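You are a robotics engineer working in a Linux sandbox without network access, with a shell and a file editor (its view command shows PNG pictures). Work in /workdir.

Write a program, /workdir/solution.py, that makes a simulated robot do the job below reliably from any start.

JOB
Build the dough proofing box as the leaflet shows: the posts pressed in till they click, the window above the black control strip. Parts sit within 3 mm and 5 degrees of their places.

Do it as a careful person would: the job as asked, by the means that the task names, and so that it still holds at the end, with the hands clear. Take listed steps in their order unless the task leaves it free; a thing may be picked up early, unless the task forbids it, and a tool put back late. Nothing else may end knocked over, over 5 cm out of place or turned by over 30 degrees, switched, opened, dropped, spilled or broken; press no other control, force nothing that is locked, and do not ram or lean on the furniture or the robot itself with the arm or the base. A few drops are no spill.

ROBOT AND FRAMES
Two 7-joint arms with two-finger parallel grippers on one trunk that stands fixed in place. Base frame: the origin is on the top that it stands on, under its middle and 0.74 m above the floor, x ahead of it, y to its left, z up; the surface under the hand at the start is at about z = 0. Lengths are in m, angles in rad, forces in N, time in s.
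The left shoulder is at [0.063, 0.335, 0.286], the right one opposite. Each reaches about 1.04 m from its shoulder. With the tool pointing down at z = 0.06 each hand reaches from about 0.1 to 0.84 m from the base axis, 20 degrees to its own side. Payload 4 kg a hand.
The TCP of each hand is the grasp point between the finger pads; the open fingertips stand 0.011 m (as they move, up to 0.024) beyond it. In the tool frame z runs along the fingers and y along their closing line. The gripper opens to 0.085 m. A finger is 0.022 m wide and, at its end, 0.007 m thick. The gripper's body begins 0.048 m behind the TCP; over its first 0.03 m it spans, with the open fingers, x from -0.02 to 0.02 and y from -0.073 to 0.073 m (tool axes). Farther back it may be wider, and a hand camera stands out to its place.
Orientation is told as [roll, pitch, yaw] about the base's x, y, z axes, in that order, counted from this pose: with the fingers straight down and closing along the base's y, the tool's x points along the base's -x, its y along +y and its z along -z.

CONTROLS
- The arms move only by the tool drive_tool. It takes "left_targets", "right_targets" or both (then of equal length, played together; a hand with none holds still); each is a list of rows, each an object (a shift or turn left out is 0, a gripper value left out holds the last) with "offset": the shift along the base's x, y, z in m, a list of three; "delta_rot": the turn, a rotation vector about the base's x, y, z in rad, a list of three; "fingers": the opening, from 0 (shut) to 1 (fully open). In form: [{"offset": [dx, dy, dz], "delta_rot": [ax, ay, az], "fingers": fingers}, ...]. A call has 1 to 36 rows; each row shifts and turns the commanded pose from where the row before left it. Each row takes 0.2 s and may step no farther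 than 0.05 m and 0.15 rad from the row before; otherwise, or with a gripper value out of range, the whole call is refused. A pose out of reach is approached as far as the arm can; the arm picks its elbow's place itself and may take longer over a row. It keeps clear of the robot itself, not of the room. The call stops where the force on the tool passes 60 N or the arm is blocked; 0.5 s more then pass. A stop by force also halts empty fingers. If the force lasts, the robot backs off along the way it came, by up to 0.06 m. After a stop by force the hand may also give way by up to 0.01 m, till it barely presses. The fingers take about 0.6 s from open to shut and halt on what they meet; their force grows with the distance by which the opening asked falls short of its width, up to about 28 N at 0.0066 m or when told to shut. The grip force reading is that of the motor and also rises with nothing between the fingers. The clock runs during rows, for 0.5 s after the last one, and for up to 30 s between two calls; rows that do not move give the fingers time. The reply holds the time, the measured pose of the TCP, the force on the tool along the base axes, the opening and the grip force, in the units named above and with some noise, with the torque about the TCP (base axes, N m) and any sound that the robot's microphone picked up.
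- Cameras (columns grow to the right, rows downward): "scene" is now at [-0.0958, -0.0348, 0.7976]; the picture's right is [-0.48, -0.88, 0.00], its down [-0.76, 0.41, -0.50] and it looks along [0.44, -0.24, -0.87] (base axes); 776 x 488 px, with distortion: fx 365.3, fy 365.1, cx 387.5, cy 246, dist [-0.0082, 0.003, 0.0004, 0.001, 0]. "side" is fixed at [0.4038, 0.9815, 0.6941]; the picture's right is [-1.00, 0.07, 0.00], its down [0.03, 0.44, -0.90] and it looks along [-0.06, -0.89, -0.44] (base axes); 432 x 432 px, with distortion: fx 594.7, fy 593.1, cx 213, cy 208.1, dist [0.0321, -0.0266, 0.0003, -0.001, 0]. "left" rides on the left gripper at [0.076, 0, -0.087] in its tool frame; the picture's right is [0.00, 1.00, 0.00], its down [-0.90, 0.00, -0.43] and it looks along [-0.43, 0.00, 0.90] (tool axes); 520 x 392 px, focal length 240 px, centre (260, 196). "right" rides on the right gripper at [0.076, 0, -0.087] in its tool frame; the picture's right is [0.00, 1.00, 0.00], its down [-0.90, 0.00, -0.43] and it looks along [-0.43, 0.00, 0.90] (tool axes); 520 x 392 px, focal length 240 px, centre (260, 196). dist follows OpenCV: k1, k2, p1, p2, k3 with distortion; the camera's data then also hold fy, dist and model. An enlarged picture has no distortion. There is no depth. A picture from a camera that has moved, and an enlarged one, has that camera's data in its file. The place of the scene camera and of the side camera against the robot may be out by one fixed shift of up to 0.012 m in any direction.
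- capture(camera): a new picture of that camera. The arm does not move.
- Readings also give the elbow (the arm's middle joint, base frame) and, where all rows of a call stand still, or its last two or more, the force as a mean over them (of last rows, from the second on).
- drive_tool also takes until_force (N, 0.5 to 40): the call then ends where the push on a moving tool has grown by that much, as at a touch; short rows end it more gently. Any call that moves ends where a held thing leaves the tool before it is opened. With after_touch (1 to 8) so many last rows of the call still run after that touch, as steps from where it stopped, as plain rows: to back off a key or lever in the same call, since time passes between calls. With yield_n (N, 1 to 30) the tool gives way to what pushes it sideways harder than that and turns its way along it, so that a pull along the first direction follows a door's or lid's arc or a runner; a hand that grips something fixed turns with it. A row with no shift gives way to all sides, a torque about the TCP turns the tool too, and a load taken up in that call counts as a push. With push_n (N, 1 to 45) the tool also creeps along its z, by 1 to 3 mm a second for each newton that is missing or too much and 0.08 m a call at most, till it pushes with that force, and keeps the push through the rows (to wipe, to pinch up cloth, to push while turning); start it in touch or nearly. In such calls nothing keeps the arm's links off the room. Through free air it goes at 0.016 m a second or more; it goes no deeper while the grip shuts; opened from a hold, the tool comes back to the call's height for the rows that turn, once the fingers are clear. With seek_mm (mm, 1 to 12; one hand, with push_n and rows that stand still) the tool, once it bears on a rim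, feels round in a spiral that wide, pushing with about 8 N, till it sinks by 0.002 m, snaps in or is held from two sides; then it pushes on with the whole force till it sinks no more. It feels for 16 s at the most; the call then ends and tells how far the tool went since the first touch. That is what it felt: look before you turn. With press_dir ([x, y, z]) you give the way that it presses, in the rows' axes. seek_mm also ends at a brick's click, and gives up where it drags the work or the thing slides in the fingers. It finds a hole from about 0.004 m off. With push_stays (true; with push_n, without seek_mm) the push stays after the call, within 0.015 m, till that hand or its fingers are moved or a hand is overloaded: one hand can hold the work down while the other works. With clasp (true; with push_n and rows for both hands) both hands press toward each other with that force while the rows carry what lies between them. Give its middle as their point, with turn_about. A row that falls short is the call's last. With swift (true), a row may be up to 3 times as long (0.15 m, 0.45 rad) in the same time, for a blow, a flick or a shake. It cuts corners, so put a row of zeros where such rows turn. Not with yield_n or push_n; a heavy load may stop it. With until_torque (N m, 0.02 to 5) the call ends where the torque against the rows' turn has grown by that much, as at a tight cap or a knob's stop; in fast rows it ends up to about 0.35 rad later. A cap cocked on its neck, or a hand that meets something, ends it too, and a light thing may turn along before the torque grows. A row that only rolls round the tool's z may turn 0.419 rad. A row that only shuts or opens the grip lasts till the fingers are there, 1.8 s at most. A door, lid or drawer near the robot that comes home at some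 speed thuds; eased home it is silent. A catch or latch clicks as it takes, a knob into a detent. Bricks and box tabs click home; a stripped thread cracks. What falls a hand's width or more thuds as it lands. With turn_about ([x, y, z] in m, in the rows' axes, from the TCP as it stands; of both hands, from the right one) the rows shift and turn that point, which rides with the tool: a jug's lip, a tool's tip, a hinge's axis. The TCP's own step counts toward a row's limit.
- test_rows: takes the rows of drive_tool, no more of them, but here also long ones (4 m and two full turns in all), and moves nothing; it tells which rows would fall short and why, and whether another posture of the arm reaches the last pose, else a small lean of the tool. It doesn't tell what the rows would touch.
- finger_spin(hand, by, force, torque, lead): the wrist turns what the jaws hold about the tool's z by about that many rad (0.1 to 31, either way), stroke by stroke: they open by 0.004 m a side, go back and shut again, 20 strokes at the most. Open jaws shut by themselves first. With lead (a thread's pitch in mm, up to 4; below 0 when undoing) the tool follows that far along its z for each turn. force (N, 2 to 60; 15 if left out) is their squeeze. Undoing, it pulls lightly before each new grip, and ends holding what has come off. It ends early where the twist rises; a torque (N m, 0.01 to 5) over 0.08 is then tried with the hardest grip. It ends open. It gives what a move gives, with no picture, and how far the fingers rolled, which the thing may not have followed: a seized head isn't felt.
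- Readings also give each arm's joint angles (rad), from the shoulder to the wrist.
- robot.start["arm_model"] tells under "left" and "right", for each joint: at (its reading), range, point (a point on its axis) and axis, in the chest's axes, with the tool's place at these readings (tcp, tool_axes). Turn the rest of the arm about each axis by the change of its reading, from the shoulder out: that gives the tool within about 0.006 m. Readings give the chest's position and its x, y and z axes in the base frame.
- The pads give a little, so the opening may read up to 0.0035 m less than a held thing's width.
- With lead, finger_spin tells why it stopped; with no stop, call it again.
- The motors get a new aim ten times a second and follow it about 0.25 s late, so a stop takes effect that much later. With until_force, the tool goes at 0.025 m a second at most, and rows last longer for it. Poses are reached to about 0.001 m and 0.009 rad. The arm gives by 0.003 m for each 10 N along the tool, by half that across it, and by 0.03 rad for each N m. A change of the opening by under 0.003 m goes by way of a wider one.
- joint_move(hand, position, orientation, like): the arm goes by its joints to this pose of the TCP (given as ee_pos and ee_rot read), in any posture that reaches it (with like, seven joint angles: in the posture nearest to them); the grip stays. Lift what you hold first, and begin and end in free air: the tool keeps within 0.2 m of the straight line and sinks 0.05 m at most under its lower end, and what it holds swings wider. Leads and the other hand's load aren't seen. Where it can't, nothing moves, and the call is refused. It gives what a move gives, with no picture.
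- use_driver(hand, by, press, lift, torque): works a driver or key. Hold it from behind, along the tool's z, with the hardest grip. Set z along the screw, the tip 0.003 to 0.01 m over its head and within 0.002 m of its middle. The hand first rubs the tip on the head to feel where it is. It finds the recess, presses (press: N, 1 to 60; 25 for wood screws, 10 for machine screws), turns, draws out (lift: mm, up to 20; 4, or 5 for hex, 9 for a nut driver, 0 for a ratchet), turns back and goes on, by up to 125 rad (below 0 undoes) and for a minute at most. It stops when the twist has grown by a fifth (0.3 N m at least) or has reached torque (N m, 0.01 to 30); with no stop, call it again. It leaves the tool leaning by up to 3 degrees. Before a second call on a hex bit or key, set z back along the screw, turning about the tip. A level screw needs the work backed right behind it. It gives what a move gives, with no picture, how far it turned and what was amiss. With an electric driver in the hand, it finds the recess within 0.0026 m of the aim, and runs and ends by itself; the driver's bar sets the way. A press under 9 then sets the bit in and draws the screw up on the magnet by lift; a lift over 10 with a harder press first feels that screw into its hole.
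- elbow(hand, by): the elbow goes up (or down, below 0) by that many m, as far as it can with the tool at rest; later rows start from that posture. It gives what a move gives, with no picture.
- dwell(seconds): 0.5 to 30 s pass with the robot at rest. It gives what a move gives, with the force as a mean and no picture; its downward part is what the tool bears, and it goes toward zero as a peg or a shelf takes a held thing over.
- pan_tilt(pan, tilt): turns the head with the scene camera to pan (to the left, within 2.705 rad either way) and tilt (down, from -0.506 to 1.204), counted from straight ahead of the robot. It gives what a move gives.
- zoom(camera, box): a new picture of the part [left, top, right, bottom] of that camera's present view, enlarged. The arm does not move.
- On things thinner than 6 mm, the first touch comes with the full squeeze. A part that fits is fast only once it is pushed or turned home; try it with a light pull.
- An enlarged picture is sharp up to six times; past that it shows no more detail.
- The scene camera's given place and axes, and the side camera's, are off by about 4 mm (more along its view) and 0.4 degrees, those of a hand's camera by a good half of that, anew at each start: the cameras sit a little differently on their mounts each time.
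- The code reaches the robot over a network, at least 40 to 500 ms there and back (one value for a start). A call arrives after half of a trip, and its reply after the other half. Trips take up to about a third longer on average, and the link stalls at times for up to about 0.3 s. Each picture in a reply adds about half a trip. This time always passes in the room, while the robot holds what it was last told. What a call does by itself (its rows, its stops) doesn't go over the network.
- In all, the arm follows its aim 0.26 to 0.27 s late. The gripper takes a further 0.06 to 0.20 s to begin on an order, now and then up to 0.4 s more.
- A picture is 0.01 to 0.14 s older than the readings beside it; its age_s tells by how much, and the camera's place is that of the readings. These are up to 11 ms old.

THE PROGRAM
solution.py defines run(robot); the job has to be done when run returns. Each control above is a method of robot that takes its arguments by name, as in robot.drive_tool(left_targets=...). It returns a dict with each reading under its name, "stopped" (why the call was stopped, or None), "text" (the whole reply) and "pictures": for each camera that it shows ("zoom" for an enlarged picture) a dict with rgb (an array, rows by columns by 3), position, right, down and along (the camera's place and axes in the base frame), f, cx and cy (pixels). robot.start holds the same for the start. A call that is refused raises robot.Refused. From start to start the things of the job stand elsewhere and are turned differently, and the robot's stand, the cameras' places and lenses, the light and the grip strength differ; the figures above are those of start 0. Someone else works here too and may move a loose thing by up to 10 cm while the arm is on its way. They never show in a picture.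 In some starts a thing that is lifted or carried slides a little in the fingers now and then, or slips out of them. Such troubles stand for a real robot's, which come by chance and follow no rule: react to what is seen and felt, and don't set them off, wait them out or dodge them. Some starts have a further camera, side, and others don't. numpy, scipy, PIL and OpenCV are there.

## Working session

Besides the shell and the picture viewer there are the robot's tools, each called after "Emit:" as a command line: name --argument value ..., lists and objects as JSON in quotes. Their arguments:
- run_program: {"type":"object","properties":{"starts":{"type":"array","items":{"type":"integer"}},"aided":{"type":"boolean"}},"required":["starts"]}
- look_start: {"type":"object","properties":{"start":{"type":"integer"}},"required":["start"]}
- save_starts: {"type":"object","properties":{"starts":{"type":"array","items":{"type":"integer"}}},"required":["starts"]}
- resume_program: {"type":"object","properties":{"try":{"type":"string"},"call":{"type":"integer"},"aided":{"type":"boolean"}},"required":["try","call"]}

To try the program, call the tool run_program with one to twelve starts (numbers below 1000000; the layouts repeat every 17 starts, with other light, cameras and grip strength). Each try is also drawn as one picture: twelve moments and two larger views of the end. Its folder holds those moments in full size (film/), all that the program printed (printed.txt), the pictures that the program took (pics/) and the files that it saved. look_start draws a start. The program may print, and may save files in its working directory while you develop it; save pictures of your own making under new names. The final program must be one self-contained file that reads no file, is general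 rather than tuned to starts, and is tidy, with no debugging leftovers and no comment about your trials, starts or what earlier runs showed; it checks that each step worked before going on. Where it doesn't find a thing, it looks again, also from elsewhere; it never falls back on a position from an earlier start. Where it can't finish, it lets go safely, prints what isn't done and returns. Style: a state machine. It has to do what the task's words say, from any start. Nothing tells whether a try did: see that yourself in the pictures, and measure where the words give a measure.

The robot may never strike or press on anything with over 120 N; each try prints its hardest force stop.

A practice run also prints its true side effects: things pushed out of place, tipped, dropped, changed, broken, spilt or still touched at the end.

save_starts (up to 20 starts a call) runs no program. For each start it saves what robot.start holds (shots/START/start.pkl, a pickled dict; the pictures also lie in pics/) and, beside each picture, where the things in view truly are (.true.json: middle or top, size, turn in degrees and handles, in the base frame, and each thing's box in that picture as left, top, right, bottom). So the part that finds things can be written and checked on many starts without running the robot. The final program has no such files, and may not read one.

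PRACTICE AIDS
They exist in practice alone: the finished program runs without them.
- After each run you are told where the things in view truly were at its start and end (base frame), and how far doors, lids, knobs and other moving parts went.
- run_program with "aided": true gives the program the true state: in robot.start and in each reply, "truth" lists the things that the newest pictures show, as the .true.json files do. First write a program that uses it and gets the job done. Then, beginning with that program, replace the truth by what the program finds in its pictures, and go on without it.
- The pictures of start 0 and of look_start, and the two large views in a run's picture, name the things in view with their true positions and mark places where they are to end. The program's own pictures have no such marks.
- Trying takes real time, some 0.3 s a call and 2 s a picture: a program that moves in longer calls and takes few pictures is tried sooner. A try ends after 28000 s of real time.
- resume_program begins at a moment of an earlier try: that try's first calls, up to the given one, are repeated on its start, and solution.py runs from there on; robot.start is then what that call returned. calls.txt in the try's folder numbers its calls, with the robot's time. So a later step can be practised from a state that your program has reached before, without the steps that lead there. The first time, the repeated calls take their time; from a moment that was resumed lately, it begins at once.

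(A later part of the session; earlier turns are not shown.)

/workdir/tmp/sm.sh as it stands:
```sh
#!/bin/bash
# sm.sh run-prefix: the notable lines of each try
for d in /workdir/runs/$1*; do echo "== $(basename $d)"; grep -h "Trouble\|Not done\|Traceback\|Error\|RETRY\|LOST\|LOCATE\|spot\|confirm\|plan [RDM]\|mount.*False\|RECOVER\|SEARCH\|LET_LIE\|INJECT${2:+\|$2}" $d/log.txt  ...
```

Emit:
run_program --starts '[62,63,64,65,66,67]' --aided true

```text
start 62: the program ran to its end; ended at 920 s after 479 calls; force stops 0; side effects: none; picture: runs/030_start62/film.png
truly, at the start (base frame, m): proofer base middle [0.277, -0.245, 0.02], turned -152.0 degrees; water pan middle [0.264, -0.709, 0.008], turned 34.0 degrees; slatted rack middle [0.571, -0.626, 0.015], turned -111.0 degrees; proofer lid middle [0.217, -0.505, 0.019], turned -178.0 degrees; clear window panel middle [0.258, 0.096, 0.065], turned -121.0 degrees; short side panel middle [0.294, 0.075, 0.065], turned -121.0 degrees; short side panel middle [0.33, 0.053, 0.065], turned -121.0 degrees; long back panel middle [0.366, 0.032, 0.065], turned -121.0 degrees; corner post middle [0.484, 0.106, 0.076], turned -86.0 degrees; corner post middle [0.488, 0.051, 0.076], turned -86.0 degrees; corner post middle [0.492, -0.004, 0.076], turned -86.0 degrees; corner post middle [0.496, -0.059, 0.076], turned -86.0 degrees; post stand middle [0.49, 0.024, 0.013], turned -86.0 degrees; leaflet middle [0.653, -0.219, 0.133], turned -90.0 degrees; panel stand middle [0.312, 0.064, 0.015], turned -121.0 degrees; crank knob middle [0.469, 0.25, 0.021], turned 90.0 degrees
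truly, at the end (base frame, m): proofer base middle [0.277, -0.245, 0.02], turned -152.0 degrees; water pan middle [0.277, -0.244, 0.042], turned -152.0 degrees; slatted rack middle [0.277, -0.245, 0.049], turned 28.0 degrees; proofer lid middle [0.276, -0.244, 0.16], turned -152.0 degrees; clear window panel middle [0.245, -0.183, 0.091], turned -152.0 degrees; short side panel middle [0.193, -0.289, 0.091], turned -62.0 degrees; short side panel middle [0.361, -0.202, 0.091], turned 118.0 degrees; long back panel middle [0.31, -0.307, 0.091], turned -152.0 degrees; corner post middle [0.225, -0.351, 0.082], turned -62.0 degrees; corner post middle [0.393, -0.263, 0.082], turned -152.0 degrees; corner post middle [0.16, -0.227, 0.082], turned 28.0 degrees; corner post middle [0.328, -0.139, 0.082], turned -152.0 degrees; mill foot middle [0.349, 0.68, 0.075], turned -90.0 degrees; grind spacer middle [0.269, 0.505, 0.005], turned -90.0 degrees; cone burr middle [0.269, 0.43, 0.012], turned -90.0 degrees; bearing bush middle [0.359, 0.485, 0.016], turned -90.0 degrees
Trouble: the post 1 has left the fingers
Trouble: the side panel 2 has left the fingers
The proofing box is built.

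start 63: the program ran to its end; ended at 1128 s after 550 calls; force stops 0; side effects: mill spindle block tipped; mill spindle tipped; mill spindle was pushed out of place; mill spindle block was pushed out of place; picture: runs/030_start63/film.png
truly, at the start (base frame, m): proofer base middle [0.231, -0.518, 0.02], turned 142.0 degrees; water pan middle [0.312, -1.044, 0.008], turned -88.0 degrees; slatted rack middle [0.557, -0.856, 0.015], turned -78.0 degrees; proofer lid middle [0.24, -0.823, 0.019], turned -161.0 degrees; clear window panel middle [0.21, -0.216, 0.065], turned -107.0 degrees; short side panel middle [0.25, -0.228, 0.065], turned -107.0 degrees; short side panel middle [0.29, -0.241, 0.065], turned -107.0 degrees; long back panel middle [0.331, -0.253, 0.065], turned -107.0 degrees; corner post middle [0.461, -0.198, 0.076], turned -89.0 degrees; corner post middle [0.461, -0.253, 0.076], turned -89.0 degrees; corner post middle [0.462, -0.308, 0.076], turned -89.0 degrees; corner post middle [0.463, -0.363, 0.076], turned -89.0 degrees; leaflet middle [0.632, -0.531, 0.133], turned -94.0 degrees; spindle middle [0.479, 0.045, 0.085], turned -90.0 degrees; crank knob middle [0.469, -0.05, 0.021], turned 90.0 degrees; spindle stand middle [0.479, 0.045, 0.013], turned 90.0 degrees
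truly, at the end (base frame, m): proofer base middle [0.232, -0.518, 0.02], turned 141.0 degrees; water pan middle [0.231, -0.518, 0.042], turned 141.0 degrees; slatted rack middle [0.231, -0.518, 0.049], turned 142.0 degrees; proofer lid middle [0.23, -0.519, 0.16], turned 142.0 degrees; clear window panel middle [0.274, -0.463, 0.091], turned -39.0 degrees; short side panel middle [0.158, -0.459, 0.091], turned 51.0 degrees; short side panel middle [0.305, -0.578, 0.091], turned -129.0 degrees; long back panel middle [0.187, -0.573, 0.091], turned 141.0 degrees; corner post middle [0.201, -0.404, 0.082], turned 142.0 degrees; corner post middle [0.114, -0.514, 0.082], turned 142.0 degrees; corner post middle [0.35, -0.523, 0.082], turned 141.0 degrees; corner post middle [0.262, -0.632, 0.082], turned -128.0 degrees
Trouble: the post 1 has left the fingers
Trouble: the side panel 1 won't go in
Trouble: the window has left the fingers
The proofing box is built.

start 64: the program ran to its end; ended at 921 s after 474 calls; force stops 0; side effects: none; picture: runs/030_start64/film.png
truly, at the start (base frame, m): proofer base middle [0.41, -0.054, 0.02], turned 176.0 degrees; water pan middle [0.18, -0.542, 0.008], turned 115.0 degrees; slatted rack middle [0.567, -0.409, 0.015], turned -92.0 degrees; proofer lid middle [0.287, -0.32, 0.019], turned -164.0 degrees; clear window panel middle [0.192, 0.223, 0.065], turned -96.0 degrees; short side panel middle [0.234, 0.219, 0.065], turned -96.0 degrees; short side panel middle [0.275, 0.215, 0.065], turned -96.0 degrees; long back panel middle [0.317, 0.21, 0.065], turned -96.0 degrees; corner post middle [0.438, 0.324, 0.076], turned -95.0 degrees; corner post middle [0.433, 0.27, 0.076], turned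 -95.0 degrees; corner post middle [0.428, 0.215, 0.076], turned -95.0 degrees; corner post middle [0.423, 0.16, 0.076], turned -95.0 degrees; post stand middle [0.431, 0.242, 0.013], turned -95.0 degrees; leaflet middle [0.647, -0.059, 0.133], turned -90.0 degrees; panel stand middle [0.255, 0.217, 0.015], turned -96.0 degrees; crank knob middle [0.469, 0.45, 0.021], turned 90.0 degrees
truly, at the end (base frame, m): proofer base middle [0.411, -0.054, 0.02], turned 176.0 degrees; water pan middle [0.41, -0.053, 0.042], turned 177.0 degrees; slatted rack middle [0.41, -0.053, 0.049], turned -4.0 degrees; proofer lid middle [0.287, -0.32, 0.019], turned -164.0 degrees; clear window panel middle [0.192, 0.223, 0.065], turned -96.0 degrees; short side panel middle [0.415, 0.108, 0.02], turned -94.0 degrees; short side panel middle [0.316, -0.046, 0.091], turned -94.0 degrees; long back panel middle [0.406, -0.123, 0.091], turned -4.0 degrees; corner post middle [0.51, 0.01, 0.082], turned 86.0 degrees; corner post middle [0.321, 0.023, 0.082], turned -94.0 degrees; corner post middle [0.501, -0.13, 0.082], turned -4.0 degrees; corner post middle [0.311, -0.117, 0.082], turned 85.0 degrees; cone burr middle [0.269, 0.63, 0.012], turned -90.0 degrees; grind spacer middle [0.269, 0.705, 0.005], turned -90.0 degrees; ring burr middle [0.279, 0.54, 0.01], turned -90.0 degrees; bearing bush middle [0.359, 0.685, 0.016], turned -90.0 degrees
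Trouble: the post 1 has left the fingers
Trouble: the side panel 2 has left the fingers
Trouble: no arm can take the side panel 2 to its seat
Not done: side panel 2, window, lid

start 65: the program ran to its end; ended at 888 s after 463 calls; force stops 0; side effects: none; picture: runs/030_start65/film.png
truly, at the start (base frame, m): proofer base middle [0.235, 0.097, 0.02], turned 123.0 degrees; water pan middle [0.349, -0.356, 0.008], turned -12.0 degrees; slatted rack middle [0.457, -0.229, 0.015], turned 9.0 degrees; proofer lid middle [0.117, -0.166, 0.019], turned 174.0 degrees; clear window panel middle [0.209, 0.404, 0.065], turned -80.0 degrees; short side panel middle [0.25, 0.411, 0.065], turned -80.0 degrees; short side panel middle [0.291, 0.418, 0.065], turned -80.0 degrees; long back panel middle [0.333, 0.426, 0.065], turned -80.0 degrees; corner post middle [0.443, 0.52, 0.076], turned -100.0 degrees; corner post middle [0.433, 0.466, 0.076], turned -100.0 degrees; corner post middle [0.424, 0.412, 0.076], turned -100.0 degrees; corner post middle [0.414, 0.358, 0.076], turned -100.0 degrees; leaflet middle [0.57, 0.077, 0.133], turned -99.0 degrees; spindle middle [0.429, 0.695, 0.085], turned -90.0 degrees; crank knob middle [0.419, 0.6, 0.021], turned 90.0 degrees; post stand middle [0.428, 0.439, 0.013], turned -100.0 degrees
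truly, at the end (base frame, m): proofer base middle [0.234, 0.096, 0.02], turned 122.0 degrees; water pan middle [0.234, 0.096, 0.042], turned 122.0 degrees; slatted rack middle [0.234, 0.097, 0.049], turned 122.0 degrees; proofer lid middle [0.236, 0.096, 0.16], turned 122.0 degrees; clear window panel middle [0.294, 0.134, 0.091], turned -58.0 degrees; short side panel middle [0.183, 0.176, 0.091], turned -148.0 degrees; short side panel middle [0.284, 0.015, 0.091], turned -148.0 degrees; long back panel middle [0.174, 0.06, 0.091], turned 122.0 degrees; corner post middle [0.124, 0.139, 0.082], turned 122.0 degrees; corner post middle [0.344, 0.053, 0.082], turned 122.0 degrees; corner post middle [0.243, 0.214, 0.082], turned -146.0 degrees; corner post middle [0.225, -0.022, 0.082], turned 122.0 degrees; feed worm middle [0.229, 0.61, 0.016], turned -90.0 degrees; thumb nut middle [0.319, 0.69, 0.009], turned 90.0 degrees; spindle cap middle [0.319, 0.62, 0.009], turned 90.0 degrees; spindle middle [0.429, 0.695, 0.085], turned -90.0 degrees
Trouble: the post 2 has left the fingers
Trouble: the side panel 2 has left the fingers
The proofing box is built.

start 66: the program ran to its end; ended at 1082 s after 527 calls; force stops 0; side effects: none; picture: runs/030_start66/film.png
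truly, at the start (base frame, m): proofer base middle [0.347, -0.11, 0.02], turned -72.0 degrees; water pan middle [0.322, -0.561, 0.008], turned 47.0 degrees; slatted rack middle [0.584, -0.502, 0.015], turned 5.0 degrees; proofer lid middle [0.26, -0.392, 0.019], turned -4.0 degrees; clear window panel middle [0.269, 0.129, 0.065], turned -59.0 degrees; short side panel middle [0.304, 0.151, 0.065], turned -59.0 degrees; short side panel middle [0.34, 0.173, 0.065], turned -59.0 degrees; long back panel middle [0.376, 0.194, 0.065], turned -59.0 degrees; corner post middle [0.496, 0.251, 0.076], turned -97.0 degrees; corner post middle [0.49, 0.196, 0.076], turned -97.0 degrees; corner post middle [0.483, 0.142, 0.076], turned -97.0 degrees; corner post middle [0.477, 0.087, 0.076], turned -97.0 degrees; leaflet middle [0.638, -0.18, 0.133], turned -87.0 degrees; panel stand middle [0.322, 0.162, 0.015], turned -59.0 degrees; post stand middle [0.486, 0.169, 0.013], turned -97.0 degrees; crank knob middle [0.469, 0.35, 0.021], turned 90.0 degrees
truly, at the end (base frame, m): proofer base middle [0.359, -0.138, 0.02], turned -83.0 degrees; water pan middle [0.36, -0.138, 0.042], turned 97.0 degrees; slatted rack middle [0.36, -0.138, 0.049], turned 97.0 degrees; proofer lid middle [0.26, -0.392, 0.019], turned -4.0 degrees; clear window panel middle [0.269, 0.129, 0.065], turned -59.0 degrees; short side panel middle [0.442, 0.046, 0.021], turned -104.0 degrees; short side panel middle [0.348, -0.043, 0.091], turned 7.0 degrees; long back panel middle [0.428, -0.129, 0.091], turned -83.0 degrees; corner post middle [0.416, -0.035, 0.082], turned -83.0 degrees; corner post middle [0.277, -0.052, 0.082], turned -83.0 degrees; corner post middle [0.301, -0.241, 0.082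], turned -83.0 degrees; corner post middle [0.44, -0.223, 0.082], turned -173.0 degrees; grind spacer middle [0.269, 0.605, 0.005], turned -90.0 degrees; cone burr middle [0.269, 0.53, 0.012], turned -90.0 degrees; bearing bush middle [0.359, 0.585, 0.016], turned -90.0 degrees; mill foot middle [0.349, 0.78, 0.075], turned -90.0 degrees
Trouble: the post 2 has left the fingers
Trouble: the side panel 1 has left the fingers
Trouble: the side panel 2 has left the fingers
Trouble: no arm can take the side panel 2 to its seat
Not done: side panel 2, window, lid

start 67: the program ran to its end; ended at 853 s after 423 calls; force stops 0; side effects: none; picture: runs/030_start67/film.png
truly, at the start (base frame, m): proofer base middle [0.292, -0.201, 0.02], turned 106.0 degrees; water pan middle [0.462, -0.436, 0.008], turned -138.0 degrees; slatted rack middle [0.502, -0.622, 0.015], turned -124.0 degrees; proofer lid middle [0.231, -0.515, 0.019], turned 150.0 degrees; clear window panel middle [0.169, 0.063, 0.065], turned -88.0 degrees; short side panel middle [0.211, 0.064, 0.065], turned -88.0 degrees; short side panel middle [0.253, 0.066, 0.065], turned -88.0 degrees; long back panel middle [0.295, 0.067, 0.065], turned -88.0 degrees; corner post middle [0.42, 0.162, 0.076], turned -83.0 degrees; corner post middle [0.426, 0.108, 0.076], turned -83.0 degrees; corner post middle [0.432, 0.053, 0.076], turned -83.0 degrees; corner post middle [0.439, -0.002, 0.076], turned -83.0 degrees; post stand middle [0.429, 0.08, 0.013], turned -83.0 degrees; leaflet middle [0.635, -0.143, 0.133], turned -95.0 degrees; panel stand middle [0.232, 0.065, 0.015], turned -88.0 degrees; crank knob middle [0.469, 0.25, 0.021], turned 90.0 degrees
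truly, at the end (base frame, m): proofer base middle [0.292, -0.201, 0.02], turned 106.0 degrees; water pan middle [0.293, -0.202, 0.042], turned -74.0 degrees; slatted rack middle [0.292, -0.202, 0.049], turned -74.0 degrees; proofer lid middle [0.231, -0.515, 0.019], turned 150.0 degrees; clear window panel middle [0.168, 0.063, 0.065], turned -88.0 degrees; short side panel middle [0.327, 0.177, 0.007], turned 75.0 degrees; short side panel middle [0.265, -0.11, 0.091], turned 16.0 degrees; long back panel middle [0.224, -0.22, 0.091], turned -74.0 degrees; corner post middle [0.251, -0.312, 0.082], turned -74.0 degrees; corner post middle [0.199, -0.129, 0.082], turned -164.0 degrees; corner post middle [0.333, -0.09, 0.082], turned -164.0 degrees; corner post middle [0.386, -0.273, 0.082], turned -74.0 degrees; mill foot middle [0.349, 0.68, 0.075], turned -90.0 degrees; grind spacer middle [0.269, 0.505, 0.005], turned -90.0 degrees; cone burr middle [0.269, 0.43, 0.012], turned -90.0 degrees; bearing bush middle [0.359, 0.485, 0.016], turned -90.0 degrees
Trouble: the post 1 has left the fingers
Trouble: the side panel 2 has left the fingers
Trouble: no arm can take the side panel 2 to its seat
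Not done: side panel 2, window, lid
```

```bash
cd /workdir; tmp/sm.sh 030 'UNSEEN\|SET_DOWN\|LET_GO\|tamp F\|BACK_UP\|TIP_UP\|CATCH'
```

```text
== 030_start62
INJECT post 1 16 of 17
Trouble: the post 1 has left the fingers
#111 LOST post 1
#112 LOCATE post 1
 #127 spot (0.301 -0.056 0.011 y121.5 p-90.0 r10) TE(-0.9 -1.4 0.1 y-28.5 tilt90)
 #142 confirm True 0.83/604 (0.302 -0.056 0.009 y127.1 p88.9) tilt 89 TE(-0.5 -0.6 0.5 y-34.1 tilt90) ['0.78', '0.01']
 plan Meeting left cost 3.78 grip(0.000 0.000 0.125 y-90.0) giver_pose(0.478 0.065 0.287 y77.2 p-40.9 r33) 
#276 RETRY back panel
INJECT side panel 2 6 of 18
Trouble: the side panel 2 has left the fingers
#344 LOST side panel 2
#345 LOCATE side panel 2
 #360 spot (0.238 -0.007 0.050 y58.5 p-5.4 r-41) TE(-1.0 0.1 0.2 y1.5 tilt41)
 #375 confirm True 0.95/582 (0.238 -0.007 0.049 y58.3 p-5.8 r-41) tilt 41 TE(-1.0 -0.3 0.6 y1.7 tilt41) 
 plan Meeting left cost 8.66 grip(0.015 0.000 0.106 y0.0) giver_pose(0.431 0.069 0.339 y-65.1 p69.3 r41) 
== 030_start63
INJECT post 1 10 of 14
Trouble: the post 1 has left the fingers
#108 LOST post 1
#109 LOCATE post 1
 #124 spot (0.342 -0.524 0.044 y154.6 p-18.1 r90) TE(-2.0 -0.3 0.7 y8.4 tilt90)
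 #140 confirm True 0.68/736 (0.343 -0.524 0.044 y-41.0 p6.1 r88) tilt 88 TE(0.8 -0.7 -0.4 y24.0 tilt90) ['0.79', '0.02']
#289 RETRY side panel 1
#306 RETRY side panel 1
#323 RETRY side panel 1
#333 RETRY side panel 1
#350 RETRY side panel 1
#366 RETRY side panel 1
Trouble: the side panel 1 won't go in
#370 RECOVER side panel 1
#372 SET_DOWN side panel 1
#413 RETRY side panel 2
INJECT window 12 of 29
Trouble: the window has left the fingers
#447 LOST window
#448 LOCATE window
 #464 spot (0.296 -0.302 0.029 y-113.8 p25.2 r-93) TE(-1.2 0.1 0.2 y-17.2 tilt96)
 #480 confirm True 0.69/683 (0.296 -0.302 0.029 y-114.4 p24.4 r-93) tilt 96 TE(-0.9 -0.2 0.1 y-16.6 tilt96) 
 plan Meeting right cost 3.71 grip(0.000 0.000 0.106 y180.0) giver_pose(0.606 0.062 0.309 y70.4 p19.7 r-62) 
== 030_start64
INJECT post 1 13 of 23
Trouble: the post 1 has left the fingers
#109 LOST post 1
#110 LOCATE post 1
 #125 spot (0.508 0.083 0.027 y169.4 p-5.2 r105) TE(-1.1 0.7 0.7 y6.6 tilt106)
 #140 confirm True 0.68/734 (0.508 0.083 0.027 y172.5 p-11.2 r105) tilt 105 TE(-1.5 1.2 0.2 y3.5 tilt106) ['0.64', '0.04']
 plan Meeting left cost 3.68 grip(0.000 0.000 0.125 y-90.0) giver_pose(0.430 0.032 0.272 y70.3 p-29.4 r-32) 
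INJECT side panel 2 7 of 23
Trouble: the side panel 2 has left the fingers
#323 LOST side panel 2
#324 LOCATE side panel 2
 #341 spot (0.303 0.247 0.033 y95.1 p-0.2 r-90) TE(-0.3 1.0 1.3 y-0.1 tilt90)
 #356 confirm True 0.87/679 (0.302 0.247 0.031 y95.2 p-0.0 r-91) tilt 91 TE(-0.4 -0.4 0.8 y-0.2 tilt90) 
 plan Drag right cost 21.81 start(0.302 0.247 0.063 y45.0) [ 0.12 -0.12 0. ]
#362 LOCATE side panel 2
 #379 spot (0.413 0.110 0.020 y69.0 p-25.4 r-87) TE(-0.7 -0.1 0.5 y16.0 tilt90)
 #396 confirm True 0.86/723 (0.413 0.110 0.019 y68.8 p-25.6 r-87) tilt 90 TE(-0.6 -0.5 0.6 y16.2 tilt90) 
 plan Drag left cost 58.43 start(0.413 0.110 0.051 y0.0) [0.04 0. 0. ]
#400 LOCATE side panel 2
 #416 spot (0.454 0.108 0.020 y69.3 p-25.5 r-86) TE(-0.5 0.0 1.2 y16.7 tilt90)
 #432 confirm True 0.84/702 (0.454 0.108 0.019 y69.0 p-25.9 r-87) tilt 90 TE(-0.4 -0.2 1.3 y17.0 tilt90) 
 plan Drag right cost 20.65 start(0.454 0.108 0.051 y45.0) [-0.04 0. 0. ]
#438 LOCATE side panel 2
 #456 spot (0.416 0.108 0.019 y70.2 p-24.6 r-87) TE(-0.6 -0.5 0.9 y15.8 tilt90)
 #472 confirm True 0.87/729 (0.415 0.108 0.019 y69.9 p-25.1 r-87) tilt 91 TE(-0.7 -0.6 0.9 y16.1 tilt90) 
Trouble: no arm can take the side panel 2 to its seat
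Not done: side panel 2, window, lid
== 030_start65
INJECT post 2 14 of 28
Trouble: the post 2 has left the fingers
#145 LOST post 2
#146 LOCATE post 2
 #162 spot (0.400 0.306 0.026 y-77.1 p-74.6 r10) TE(0.8 -0.1 -1.3 y6.1 tilt76)
 #177 confirm True 0.79/971 (0.400 0.306 0.026 y-78.7 p-74.1 r12) tilt 75 TE(0.7 -0.2 -1.4 y7.7 tilt76) ['0.43', '0.02']
#275 RETRY back panel
INJECT side panel 2 5 of 23
Trouble: the side panel 2 has left the fingers
#344 LOST side panel 2
#345 LOCATE side panel 2
 #362 spot (0.256 0.354 0.065 y100.4 p-0.4 r177) TE(-1.8 -0.3 0.6 y-0.4 tilt3)
 #377 confirm True 0.87/551 (0.257 0.354 0.065 y107.0 p-10.8 r177) tilt 177 TE(-1.8 -0.4 0.1 y-7.0 tilt3) 
== 030_start66
INJECT post 2 13 of 21
Trouble: the post 2 has left the fingers
#128 LOST post 2
#129 LOCATE post 2
 #144 spot (0.416 -0.097 0.101 y138.1) TE(1.2 0.8 0.4 y-2.1 tilt0) (0.416 -0.098 0.133 y147.4 p0.2) TE(2.4 -0.6 -31.1 y-11.4 tilt0) (0.416 -0.099 0.076 y-60.3 p-152.8 r-94) TE
 #159 confirm True 0.89/643 (0.416 -0.097 0.101 y136.3 p0.1) tilt 0 TE(1.2 0.6 0.6 y-0.3 tilt0) ['1.07', '0.00']
Trouble: the side panel 1 has left the fingers
#272 LOST side panel 1
#273 LOCATE side panel 1
 #288 spot (0.343 0.174 0.065 y120.9 p-0.2 r4) TE(-0.3 1.1 -1.0 y0.1 tilt4) (0.346 0.175 0.090 y-49.8 p-13.7 r175) TE(-0.1 1.5 26.0 y-9.2 tilt4)
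 #303 confirm True 0.82/480 (0.343 0.174 0.065 y121.0 p0.1 r4) tilt 4 TE(-0.5 0.9 -0.2 y0.0 tilt4) 
Trouble: the side panel 2 has left the fingers
#341 LOST side panel 2
#342 LOCATE side panel 2
 #357 spot (0.355 0.183 0.033 y-55.4 p-0.1 r-90) TE(-0.0 1.0 -0.9 y0.4 tilt90)
 #372 confirm True 0.86/645 (0.355 0.183 0.031 y-55.8 p-0.9 r-89) tilt 89 TE(0.4 -0.5 -0.7 y0.8 tilt90) 
 plan Drag right cost 35.99 start(0.355 0.183 0.063 y45.0) [ 0.08 -0.16 0. ]
#379 LOCATE side panel 2
 #394 spot (0.418 0.057 0.020 y-93.0 p8.3 r104) TE(-0.1 0.5 1.3 y6.0 tilt76)
 #409 confirm True 0.95/535 (0.418 0.057 0.020 y-93.2 p8.5 r104) tilt 105 TE(-0.3 1.1 1.2 y6.2 tilt76) 
 plan Drag left cost 36.30 start(0.427 0.066 0.049 y-135.0 p-22.9) [ 0.04 -0.12 0. ]
#415 LOCATE side panel 2
 #432 spot (0.418 0.053 0.022 y76.0 p-25.7 r-90) TE(-1.2 0.4 0.8 y17.0 tilt87)
 #448 confirm True 0.84/558 (0.418 0.053 0.022 y75.7 p-26.0 r-90) tilt 93 TE(-1.3 -0.4 0.6 y17.3 tilt87) 
 plan Drag right cost 61.22 start(0.418 0.053 0.054 y45.0) [ 0.08 -0.08 0. ]
#454 LOCATE side panel 2
 #471 spot (0.430 0.051 0.022 y64.9 p-28.6 r-86) TE(-0.5 0.1 1.1 y19.1 tilt90)
 #487 confirm True 0.91/632 (0.430 0.051 0.022 y64.8 p-28.7 r-86) tilt 90 TE(-0.4 -0.1 1.2 y19.2 tilt90) 
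 plan Drag left cost 59.27 start(0.430 0.051 0.054 y45.0) [ 0.04 -0.04 0. ]
#493 LOCATE side panel 2
 #510 spot (0.442 0.047 0.021 y-121.5 p27.0 r86) TE(1.3 0.3 0.3 y17.5 tilt90)
 #525 confirm True 0.80/560 (0.442 0.047 0.020 y-121.4 p26.9 r86) tilt 90 TE(1.0 0.8 0.3 y17.4 tilt90) 
Trouble: no arm can take the side panel 2 to its seat
Not done: side panel 2, window, lid
== 030_start67
INJECT post 1 8 of 17
Trouble: the post 1 has left the fingers
#108 LOST post 1
#109 LOCATE post 1
 #124 spot (0.437 -0.146 0.067 y-27.5 p-0.1) TE(-0.9 0.1 0.2 y1.5 tilt0)
 #139 confirm True 0.91/719 (0.437 -0.146 0.067 y-27.7 p-0.1) tilt 0 TE(-0.9 -0.0 0.4 y1.7 tilt0) ['1.06', '0.00']
INJECT side panel 2 13 of 24
Trouble: the side panel 2 has left the fingers
#310 LOST side panel 2
#311 LOCATE side panel 2
 #326 spot (0.408 0.134 0.028 y-106.1 p-1.8 r-90) TE(0.9 0.4 -0.1 y1.1 tilt90)
 #345 confirm True 0.84/703 (0.407 0.134 0.027 y-105.2 p-0.3 r-90) tilt 90 TE(0.2 -0.2 0.8 y0.2 tilt90) 
 plan Drag right cost 27.83 start(0.407 0.134 0.059 y45.0) [-0.04 0.04 0. ]
#351 LOCATE side panel 2
 #368 spot (0.367 0.174 0.024 y79.4 p8.3 r-108) TE(0.6 0.5 -1.0 y-5.4 tilt108)
 #383 confirm True 0.88/666 (0.368 0.174 0.023 y79.5 p8.4 r-108) tilt 108 TE(0.6 -0.2 -1.0 y-5.5 tilt108) 
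 plan Drag right cost 32.21 start(0.368 0.174 0.055 y90.0) [-0.08 0. 0. ]
#389 LOCATE side panel 2
 #406 spot (0.326 0.177 0.007 y80.2 p7.4 r-89) TE(-0.4 0.4 -0.7 y-5.2 tilt90)
 #421 confirm True 0.88/600 (0.326 0.177 0.006 y79.9 p6.9 r-90) tilt 90 TE(-0.4 -0.7 -1.1 y-4.9 tilt90) 
Trouble: no arm can take the side panel 2 to its seat
Not done: side panel 2, window, lid
```

```bash
cd /workdir; ls; ls src tmp; wc src/*.py; cat build.sh
```

```text
build.sh
pics
runs
shots
solution.py
src
start0
tmp
src:
1_geometry.py
2_vision.py
3_things.py
4_arm.py
5_world.py
6_planner.py
7_builder.py
debug.py

tmp:
a.png
b.png
ba.py
common.py
d13.py
dim.py
dls.py
e1.py
e2.py
e3.py
e4.py
e5.py
e6.py
e7.py
e8.py
ed.py
fake.py
holds.py
inj.py
kin.py
lay.py
lg.sh
lib.py
loc.py
m0.png
m1.png
m2.png
mm.py
mont.py
mp.py
o1.txt
o2.txt
pk.py
pl.sh
pm.py
rect.py
s0.png
s1.png
s10.png
s11.png
s12.png
s13.png
s14.png
s15.png
s16.png
s17.png
s18.png
s19.png
s2.png
s20.png
s21.png
s22.png
s23.png
s24.png
s25.png
s26.png
s27.png
s28.png
s29.png
s3.png
s30.png
s31.png
s32.png
s33.png
s4.png
s5.png
s6.png
s7.png
s8.png
s9.png
sm.sh
st.py
t.py
t1.py
tl.py
top.py
tp.py
tsurvey.py
v.py
vis.py
x1.py
x2.py
xc.py
   180    962   6823 src/1_geometry.py
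   363   2237  19044 src/2_vision.py
   340   2072  15974 src/3_things.py
   317   1837  16107 src/4_arm.py
   286   1923  16194 src/5_world.py
   265   1978  16113 src/6_planner.py
   550   2580  26030 src/7_builder.py
   130   1090   9029 src/debug.py
  2431  14679 125314 total
#!/bin/bash
# build.sh [clean | extra.py [state.pk]]
cd /workdir; cat src/[1-9]_*.py > solution.py
if [ "$1" != clean ]; then cat src/debug.py >> solution.py
  for a in "$@"; do case $a in *.py) cat $a >> solution.py;; *.pk) echo "RESUME = '$(base64 -w0 $a)'" >> solution.py;; esac; done
fi
python3 -c "import solution" && wc -l solution.py
```

```bash
cd /workdir; cat src/7_builder.py | head -420
```

```text
# ---------------------------------------------------------------- the state machine

LIGHT_TOUCH, FIRM_TOUCH = 3.0, 7.0
HOVER = 0.006
MOST_TRIES, MOST_SETBACKS = 14, 2
NUDGES = np.array([(0, 0), (0, 0), (1, 0), (-1, 0), (0, 1), (0, -1)]) * 0.002


class Builder:
    """Each state is a method that does one step, checks it and gives the next state."""

    def __init__(self, robot):
        self.link = Link(robot)
        self.arms = {side: Arm(self.link, side) for side in ("left", "right")}
        self.arms["left"].other, self.arms["right"].other = self.arms["right"], self.arms["left"]
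        self.eyes = Eyes(self.link, self.arms)
        self.world = World(self.arms)
        self.planner = Planner(self.world, self.eyes)
        self.todo = list(self.world.parts)
        self.plan, self.place, self.aim = NO_PLAN, None, None
        self.tries = 0          # with this part
        self.setbacks = 0       # with this hold on it
        self.misses = 0         # at this seat
        self.nudge = np.zeros(2)
        self.home = False       # it was heard or felt to be on its seat

    def run(self, state):
        while state:
            try:
                state = state()
            except Trouble as trouble:
                print(f"Trouble: {trouble}")
                if state in (self.give_up, self.finish):
                    state = self.finish if state == self.give_up else None
                elif isinstance(trouble, Stuck) or state == self.survey:
                    state = self.give_up
                else:
                    state = self.lost if isinstance(trouble, Dropped) else self.recover
        print("Not done: " + ", ".join(part.name for part in self.todo) if self.todo else "The proofing box is built.")

    @property
    def part(self):
        return self.todo[0]

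    @property
    def arm(self):
        return self.arms.get(self.part.holder, self.plan.arm)

    def spend_try(self):
        self.tries += 1
        if self.tries > MOST_TRIES:
            raise Stuck(f"too many tries with the {self.part.name}")

    # ------------------------------------------------------------ moving

    def travel(self, arm, goal, fingers=None, alone=True):
        """Takes a hand, and what it holds, to a pose by a clear way; if alone, once the other one is parked."""
        world = self.world
        if alone:
            self.park(arm.other)
        self.planner.parked.discard(arm.side)
        self.aim = (arm, goal)
        held = world.on(arm.side)
        load = beads([block(part.offset, part.kind.size) for part in held], 0.03) + [0, 0, 0, 0.01]
        lowest = 0.065 - (load[:, :3] @ goal[2, :3]).min() if held else 0.2
        fixed = world.room() + arm.links()[:1] + arm.other.body() + world.part_boxes(world.on(arm.other.side))
        loose = world.loose() + [TABLE_TOP]
        if not held:
            arm.relax(fixed + loose)
        stopped = arm.drive(arm.route(station(goal), fixed, loose, load, lowest), pace=0.8 if held else 1.0, fingers=fingers)
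        if held:
            self.check_hold()
        if stopped or gap(arm.pose, goal)[0] > 0.015:
            raise Trouble(f"the {arm.side} arm didn't arrive ({stopped})")
        if not held:
            arm.relax(fixed + loose)

    def park(self, arm):
        if arm.side not in self.planner.parked:
            self.travel(arm, self.planner.parking(arm), alone=False)
            self.planner.parked.add(arm.side)
            self.planner.at_rest[arm.side] = arm.body()

    def holds(self, arm):
        """Whether the fingers stand as far apart as the part is thick."""
        width = self.part.kind.width
        return abs(arm.reading("opening") - width) < min(0.006, 0.6 * width)

    def check_hold(self):
        if not self.holds(self.arm):
            raise Dropped(f"the {self.part.name} has left the fingers")

    def close_on(self, arm, grip):
        """Brings the open fingers to this grip on the part and shuts them. Backs off if they don't hold it."""
        target, ready = self.world.pose(self.part) @ grip, arm.pose
        self.aim = (arm, target)
        arm.move(target, until_force=FIRM_TOUCH)
        if gap(arm.pose, target)[0] < 0.004:
            arm.settle(target)
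            arm.set_fingers(0)
            if self.holds(arm):
                return True
            arm.set_fingers(self.part.kind.gape)
        arm.move(ready, pace=0.5)
        self.planner.failed.append(self.aim)
        return False

    def take_over(self, arm, grip, target):
        """Notes that a hand holds the part. Its fingers centre the part, but leave any miss along them."""
        x, _, z, _, pitch, _ = station(inverse(arm.pose) @ target)
        self.world.where.pop(self.part.name, None)
        self.setbacks = 0
        self.part.holder, self.part.offset, self.part.grip = arm.side, frame(x, 0, z, 0, pitch) @ inverse(grip), grip

    def draw_back(self, arm, rise):
        """Draws the fingers off what they were around, then lifts the hand."""
        clear = arm.pose @ frame(z=0.04)
        arm.drive([station(clear), station(raised(clear, rise))], pace=0.7)

    # ------------------------------------------------------------ looking

    def lookout_points(self, near):
        """Points all over the table, nearest to this one first."""
        points = apply(self.world.where["table"], grid((-0.55, -0.27), np.arange(0.25, 1.3, 0.33), 0))
        return sorted(points, key=lambda point: np.linalg.norm(point - near))

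    def lookouts(self, near):
        """Views of the table: by the head, then by the hands."""
        yield self.eyes.look("scene")
        for point in self.lookout_points(near):
            arm = self.planner.viewer(point, 0.46)
            cost, pose = self.planner.vantage(arm, point, 0.46)
            if np.isfinite(cost):
                self.travel(arm, pose)
                yield self.eyes.look(arm.side)

    def find(self, things, near):
        """Searches the table for things that stand as they were set out. Gives those that it doesn't find."""
        for view in self.lookouts(near):
            things = [thing for thing in things if not self.world.find(thing, view)]
            if not things:
                break
        return things

    def look_around(self, arm, point, height, boxes=()):
        """Views of a point from several sides, enlarged on the boxes if any are given."""
        views = []
        for pose in self.planner.tour(arm, point, height):
            self.travel(arm, pose, FULL_OPENING)
            self.link.call("dwell", seconds=0.5)
            views.append(self.eyes.look(arm.side, boxes))
        return views

    def calibrate_on(self, arm, thing):
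        """Looks at a thing from several sides, to find both it and how this hand's camera sits on its mount."""
        world = self.world
        views = self.look_around(arm, world.where[thing][:3, 3] + [0, 0, BASE_TOP], 0.3, world.boxes(thing, 0.03))
        if len(views) < 4 or sum(world.track(thing, view) for view in views) < 3:
            return False
        if thing == "base" and not any([world.face_strip(view) for view in views]):
            return False

        def mounted(values, view):
            view.remount(values[3:])
            return world.where[thing] @ frame(values[0], values[1], 0, values[2])

        result = fit(views, world.looks(thing)[3], mounted, [0.01, 0.01, 0.1] + [0.003] * 3 + [0.005] * 3,
                     (0.012, 0.008, 0.004, 0.002, 0.001), world.screens(thing))
        if result.support > 0.8:
            world.where[thing], self.eyes.mounts[arm.side] = result.pose, result.values[3:]
            self.eyes.calibrated.add(arm.side)
        return result.support > 0.8

    def measure_hold(self):
        """Looks how the part sits in the fingers, and tells whether it is seen there. A panel shows only its edge."""
        part = self.part
        boxes = [block(raised(self.world.pose(part), -drop), part.kind.size, 0.012) for drop in (0, 0.02)]
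        return part.kind in PANELS or self.world.track_held(part, self.eyes.look(self.arm.side, boxes, close=True))

    def hand_at_seat(self):
        """The pose of the hand that puts the held part on its seat."""
        return self.world.where["base"] @ self.place @ frame(*self.nudge) @ inverse(self.part.offset)

    def height_over_seat(self):
        return self.world.pose(self.part)[2, 3] - self.place[2, 3]

    # ------------------------------------------------------------ states: getting ready

    def survey(self):
        """Finds the walls, clears the head's view and finds every thing of the job."""
        if not any(self.world.find_room(view) for view in self.eyes.glances()):
            raise Stuck("can't make out the table")
        for arm in self.arms.values():
            self.park(arm)
        self.world.find_room(self.eyes.look("scene"))
        missing = self.find(["base", *STANDS, "lid", "rack", "pan"], apply(self.world.where["table"], (-0.5, 0.2, 0)))
        if missing:
            raise Stuck(f"can't find: {', '.join(missing)}")
        return self.calibrate

    def calibrate(self):
        """Calibrates each hand's camera on the base or, where it can't, on another thing."""
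        for arm in self.arms.values():
            for thing in ("base", "lid", "post stand"):
                if arm.side not in self.eyes.calibrated:
                    self.calibrate_on(arm, thing)
        if not self.eyes.calibrated:
            raise Trouble("the base isn't where it was")
        return self.choose

    # ------------------------------------------------------------ states: taking a part

    def choose(self):
        """Picks the way to get the next part into a hand."""
        if not self.todo:
            return self.finish
        self.spend_try()
        part = self.part
        self.plan = self.planner.take(part, self.world.pose(part))
        if self.plan.cost > 30 and part.holder == part.name:
            self.plan = cheapest([self.plan, self.planner.drag(part)])
        if self.plan is NO_PLAN:
            raise Stuck(f"no arm can take the {part.name} to its seat")
        return {Fetch: self.approach, Raising: self.back_up, Drag: self.drag}[type(self.plan)]

    def approach(self):
        """Brings the open hand up to the part. One that stands as it was set out has to be seen there twice."""
        part, arm, world = self.part, self.arm, self.world
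        kind, grip = part.kind, self.plan.flip @ self.plan.grip
        if part.astray:
            self.travel(arm, world.pose(part) @ grip @ frame(z=BACK_OFF), kind.gape)
            return self.grip
        proud = kind.size[2] - kind.grip_height
        self.travel(arm, raised(world.pose(part) @ grip, kind.look_height), kind.gape)
        for step, leeway, unseen in ((raised(grip, proud + 0.04), 0.035, self.search),
                                     (grip @ frame(z=proud + 0.032), 0.008, self.choose)):
            expected = world.pose(part)
            if not world.track(part.holder, self.eyes.look(arm.side, world.boxes(part.holder, 0.03))):
                return unseen
            if np.greater(gap(world.pose(part), expected), (leeway, 7 * leeway)).any():
                return self.choose
            arm.move(world.pose(part) @ step)
        return self.grip

    def grip(self):
        """Shuts the fingers on the part."""
        part, arm, grip = self.part, self.arm, self.plan.flip @ self.plan.grip
        if not self.close_on(arm, grip):
            return self.locate if part.astray or len(self.planner.failed) > 1 else self.choose
        self.take_over(arm, self.plan.grip, self.world.pose(part) @ grip)
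        return self.lift

    def lift(self):
        """Lifts the part clear. A flat one that can't be made out in the fingers is put back, the first few times."""
        part, arm = self.part, self.arm
        arm.move(frame(*self.planner.way_up(arm, part)) @ arm.pose, pace=0.25)
        self.check_hold()
        return self.carry if part.kind.slender or self.measure_hold() or self.tries > 3 else self.let_go

    # ------------------------------------------------------------ states: seating a part

    def carry(self):
        """Takes the part over the seat that suits its grip best, unless the other hand does better."""
        part, arm = self.part, self.arm
        cost, index, _ = least(self.planner.seatings(arm, part, part.grip[None]))
        if part.kind.slender and cost > HAND_OVER:
            meeting = self.planner.meeting(part)
            if meeting.cost + HAND_OVER < cost:
                self.plan = meeting
                return self.hand_over
        if np.isinf(cost):
            raise Trouble(f"the {arm.side} arm can't take the {part.name} to its seat")
        self.place, self.misses, self.nudge = self.world.free_seats(part)[index], 0, np.zeros(2)
        self.travel(arm, raised(self.hand_at_seat(), max(part.kind.entry + 0.034, 0.1) - self.place[2, 3]))
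        return self.align

    def align(self):
        """Looks at the base and at how the part sits in the fingers, and holds the part just over its seat."""
        part, arm, world = self.part, self.arm, self.world
        if part.kind is not LID:
            result = world.measure("base", self.eyes.look(arm.side, world.boxes("base", 0.02)), doubt=0.001)
            if result.seen > 40 and result.support < 0.5 and not self.setbacks:
                raise Trouble("the base isn't where it was")
            if result.seen > 40 and result.support > 0.85:
                world.where["base"] = result.pose
        self.measure_hold()
        self.aim = (arm, self.hand_at_seat())
        hover = raised(self.hand_at_seat(), part.kind.entry + HOVER - self.place[2, 3])
        arm.move(raised(self.hand_at_seat(), self.height_over_seat()), pace=0.5)
        if not arm.move(hover, pace=0.1, until_force=LIGHT_TOUCH):
            arm.settle(hover)
        self.check_hold()
        return self.seat

    def seat(self):
        """Lowers the part by touch till it rests on its seat. A post that bears on its socket's rim feels its way in."""
        part, arm, target = self.part, self.arm, self.hand_at_seat()
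        inside = max(part.kind.entry - 0.008 - self.place[2, 3], 0)
        stopped = arm.move(raised(target, inside), pace=0.025, until_force=part.kind.push)
        for height in [*np.arange(inside - 0.03, 0.01, -0.03), -0.005]:
            stopped = stopped or arm.move(raised(target, height), pace=0.12 if height > 0 else 0.04,
                                          until_force=2 * part.kind.push)
        self.check_hold()
        if self.height_over_seat() > part.kind.slack and not self.link.clicked:
            self.measure_hold()
        if self.height_over_seat() > part.kind.slack and not self.link.clicked and part.kind is POST:
            self.link.call("drive_tool", **{f"{arm.side}_targets": [{}] * 2}, push_n=14, seek_mm=4, press_dir=[0, 0, -1])
            self.check_hold()
        if self.link.clicked or self.height_over_seat() < part.kind.slack:
            return self.press if part.kind is POST else self.release
        return self.retry

    def press(self):
        """Presses a post home till it clicks."""
        for force in (15, 25, 38):
            if not self.link.clicked:
                self.arm.touch((0, 0, -0.006 - 0.0003 * force), force)
        self.check_hold()
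        return self.release if self.link.clicked else self.retry

    def retry(self):
        """Lifts a part that didn't go in and shifts the aim: for a panel, away from the end that bears."""
        part, arm = self.part, self.arm
        self.misses += 1
        twist = 0
        if part.kind in PANELS:
            pose, before = self.world.pose(part), arm.load()
            arm.move(raised(arm.pose, -0.0015))
            force, torque = arm.load() - before
            twist = (torque + np.cross((arm.pose - pose)[:3, 3], force)) @ pose[:3, 1]
        arm.move(raised(arm.pose, part.kind.entry + 0.034 - self.world.pose(part)[2, 3]), pace=0.3)
        self.check_hold()
        if self.misses == len(NUDGES):
            self.setbacks = MOST_SETBACKS
            raise Trouble(f"the {part.name} won't go in")
        self.nudge = self.nudge + [0.0017 * np.sign(twist), 0] if abs(twist) > 0.1 else NUDGES[self.misses]
        return self.align

    def release(self):
        """Lets go of the seated part."""
        part, arm = self.part, self.arm
        arm.set_fingers(part.kind.gape)
        self.plan = self.plan._replace(arm=arm)
        part.holder, part.offset, self.home = "base", self.place, self.link.clicked
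        return self.tamp if part.kind in PANELS else self.check

    def tamp(self):
        """Presses the shut fingers on a panel's top, to push it home and to feel that it stands at its height."""
        part, arm = self.part, self.arm
        arm.move(raised(arm.pose, 0.042), pace=0.5)
        arm.set_fingers(0)
        arm.touch((0, 0, -0.036), FIRM_TOUCH)
        self.home = abs(room_left(self.world.part_boxes([part]), hand_balls(0), arm.pose)) < 0.002
        return self.check

    def check(self):
        """Draws the hand away and looks at the base, and at the part unless that was heard or felt to be home."""
        part, world = self.part, self.world
        self.draw_back(self.arm, part.kind.look_height - 0.04)
        view = self.eyes.look(self.arm.side, world.boxes("base", 0.02))
        if part.kind is not LID:
            world.track("base", view)
        if part.kind.slender:
            return self.next_part if self.home else self.locate
        seated = world.pose(part)
        result = fit([view], part.kind.edges, lambda v, _: seated @ frame(*v), (0.003, 0.003, 0.0005, 0.03),
                     (0.005, 0.003), world.screens(part.name))
        if result.support > 0.65 and result.weakest > 0.3 and np.less(gap(result.pose, seated), (0.0025, 0.07)).all():
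            return self.next_part
        return self.locate

    def next_part(self):
        self.todo.pop(0)
        self.tries, self.planner.failed, self.link.clicked = 0, [], False
        return self.choose

    # ------------------------------------------------------------ states: a part that has gone astray

    def lost(self):
        """Takes the hand that has lost its part up."""
        arm = self.arm
        self.world.set_loose(self.part, self.world.pose(self.part))
        arm.move(raised(arm.pose, max(0.3 - arm.pose[2, 3], 0)), fingers=self.part.kind.gape)
        return self.locate

    def locate(self):
        """Finds the part in whatever pose it lies: around where it last was, then all over the table."""
        part, world, planner = self.part, self.world, self.planner
        last = world.pose(part)
        world.set_loose(part, last)
        near = (last @ part.kind.centre)[:3, 3] * [1, 1, 0]
        for point in [near, *self.lookout_points(near)]:
            views = self.look_around(planner.viewer(point, 0.37), point, 0.37)
            for pose in world.spot(part, views) if len(views) > 2 else ():
                middle = (pose @ part.kind.centre)[:3, 3]
                height = max(0.35 - middle[2], 0.25)
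                views = self.look_around(planner.viewer(middle, height), middle, height, [block(pose, part.kind.size, 0.02)])
                if len(views) > 1 and world.confirm(part, views, pose):
                    seat = world.seat_under(part)
                    if seat is None or part.kind is POST and not self.link.clicked:
                        return self.choose
                    del world.where[part.name]
                    part.holder, part.offset = "base", seat
                    return self.next_part
        raise Stuck(f"can't find the {part.name}")

    def drag(self):
        """Presses the shut fingers on the part and slides it over the table."""
        arm, start = self.arm, self.plan.start
        self.travel(arm, raised(start, 0.03), 0)
        self.aim = (arm, start)
        if arm.touch((0, 0, -0.055), LIGHT_TOUCH):
            arm.move(frame(*self.plan.shift) @ arm.pose, pace=0.25, push_n=6, press_dir=[0, 0, -1])
            self.world.where[self.part.name] = frame(*(arm.pose - start)[:2, 3]) @ self.world.pose(self.part)
        self.planner.failed.append(self.aim)
        arm.move(raised(arm.pose, 0.05))
        return self.locate
```

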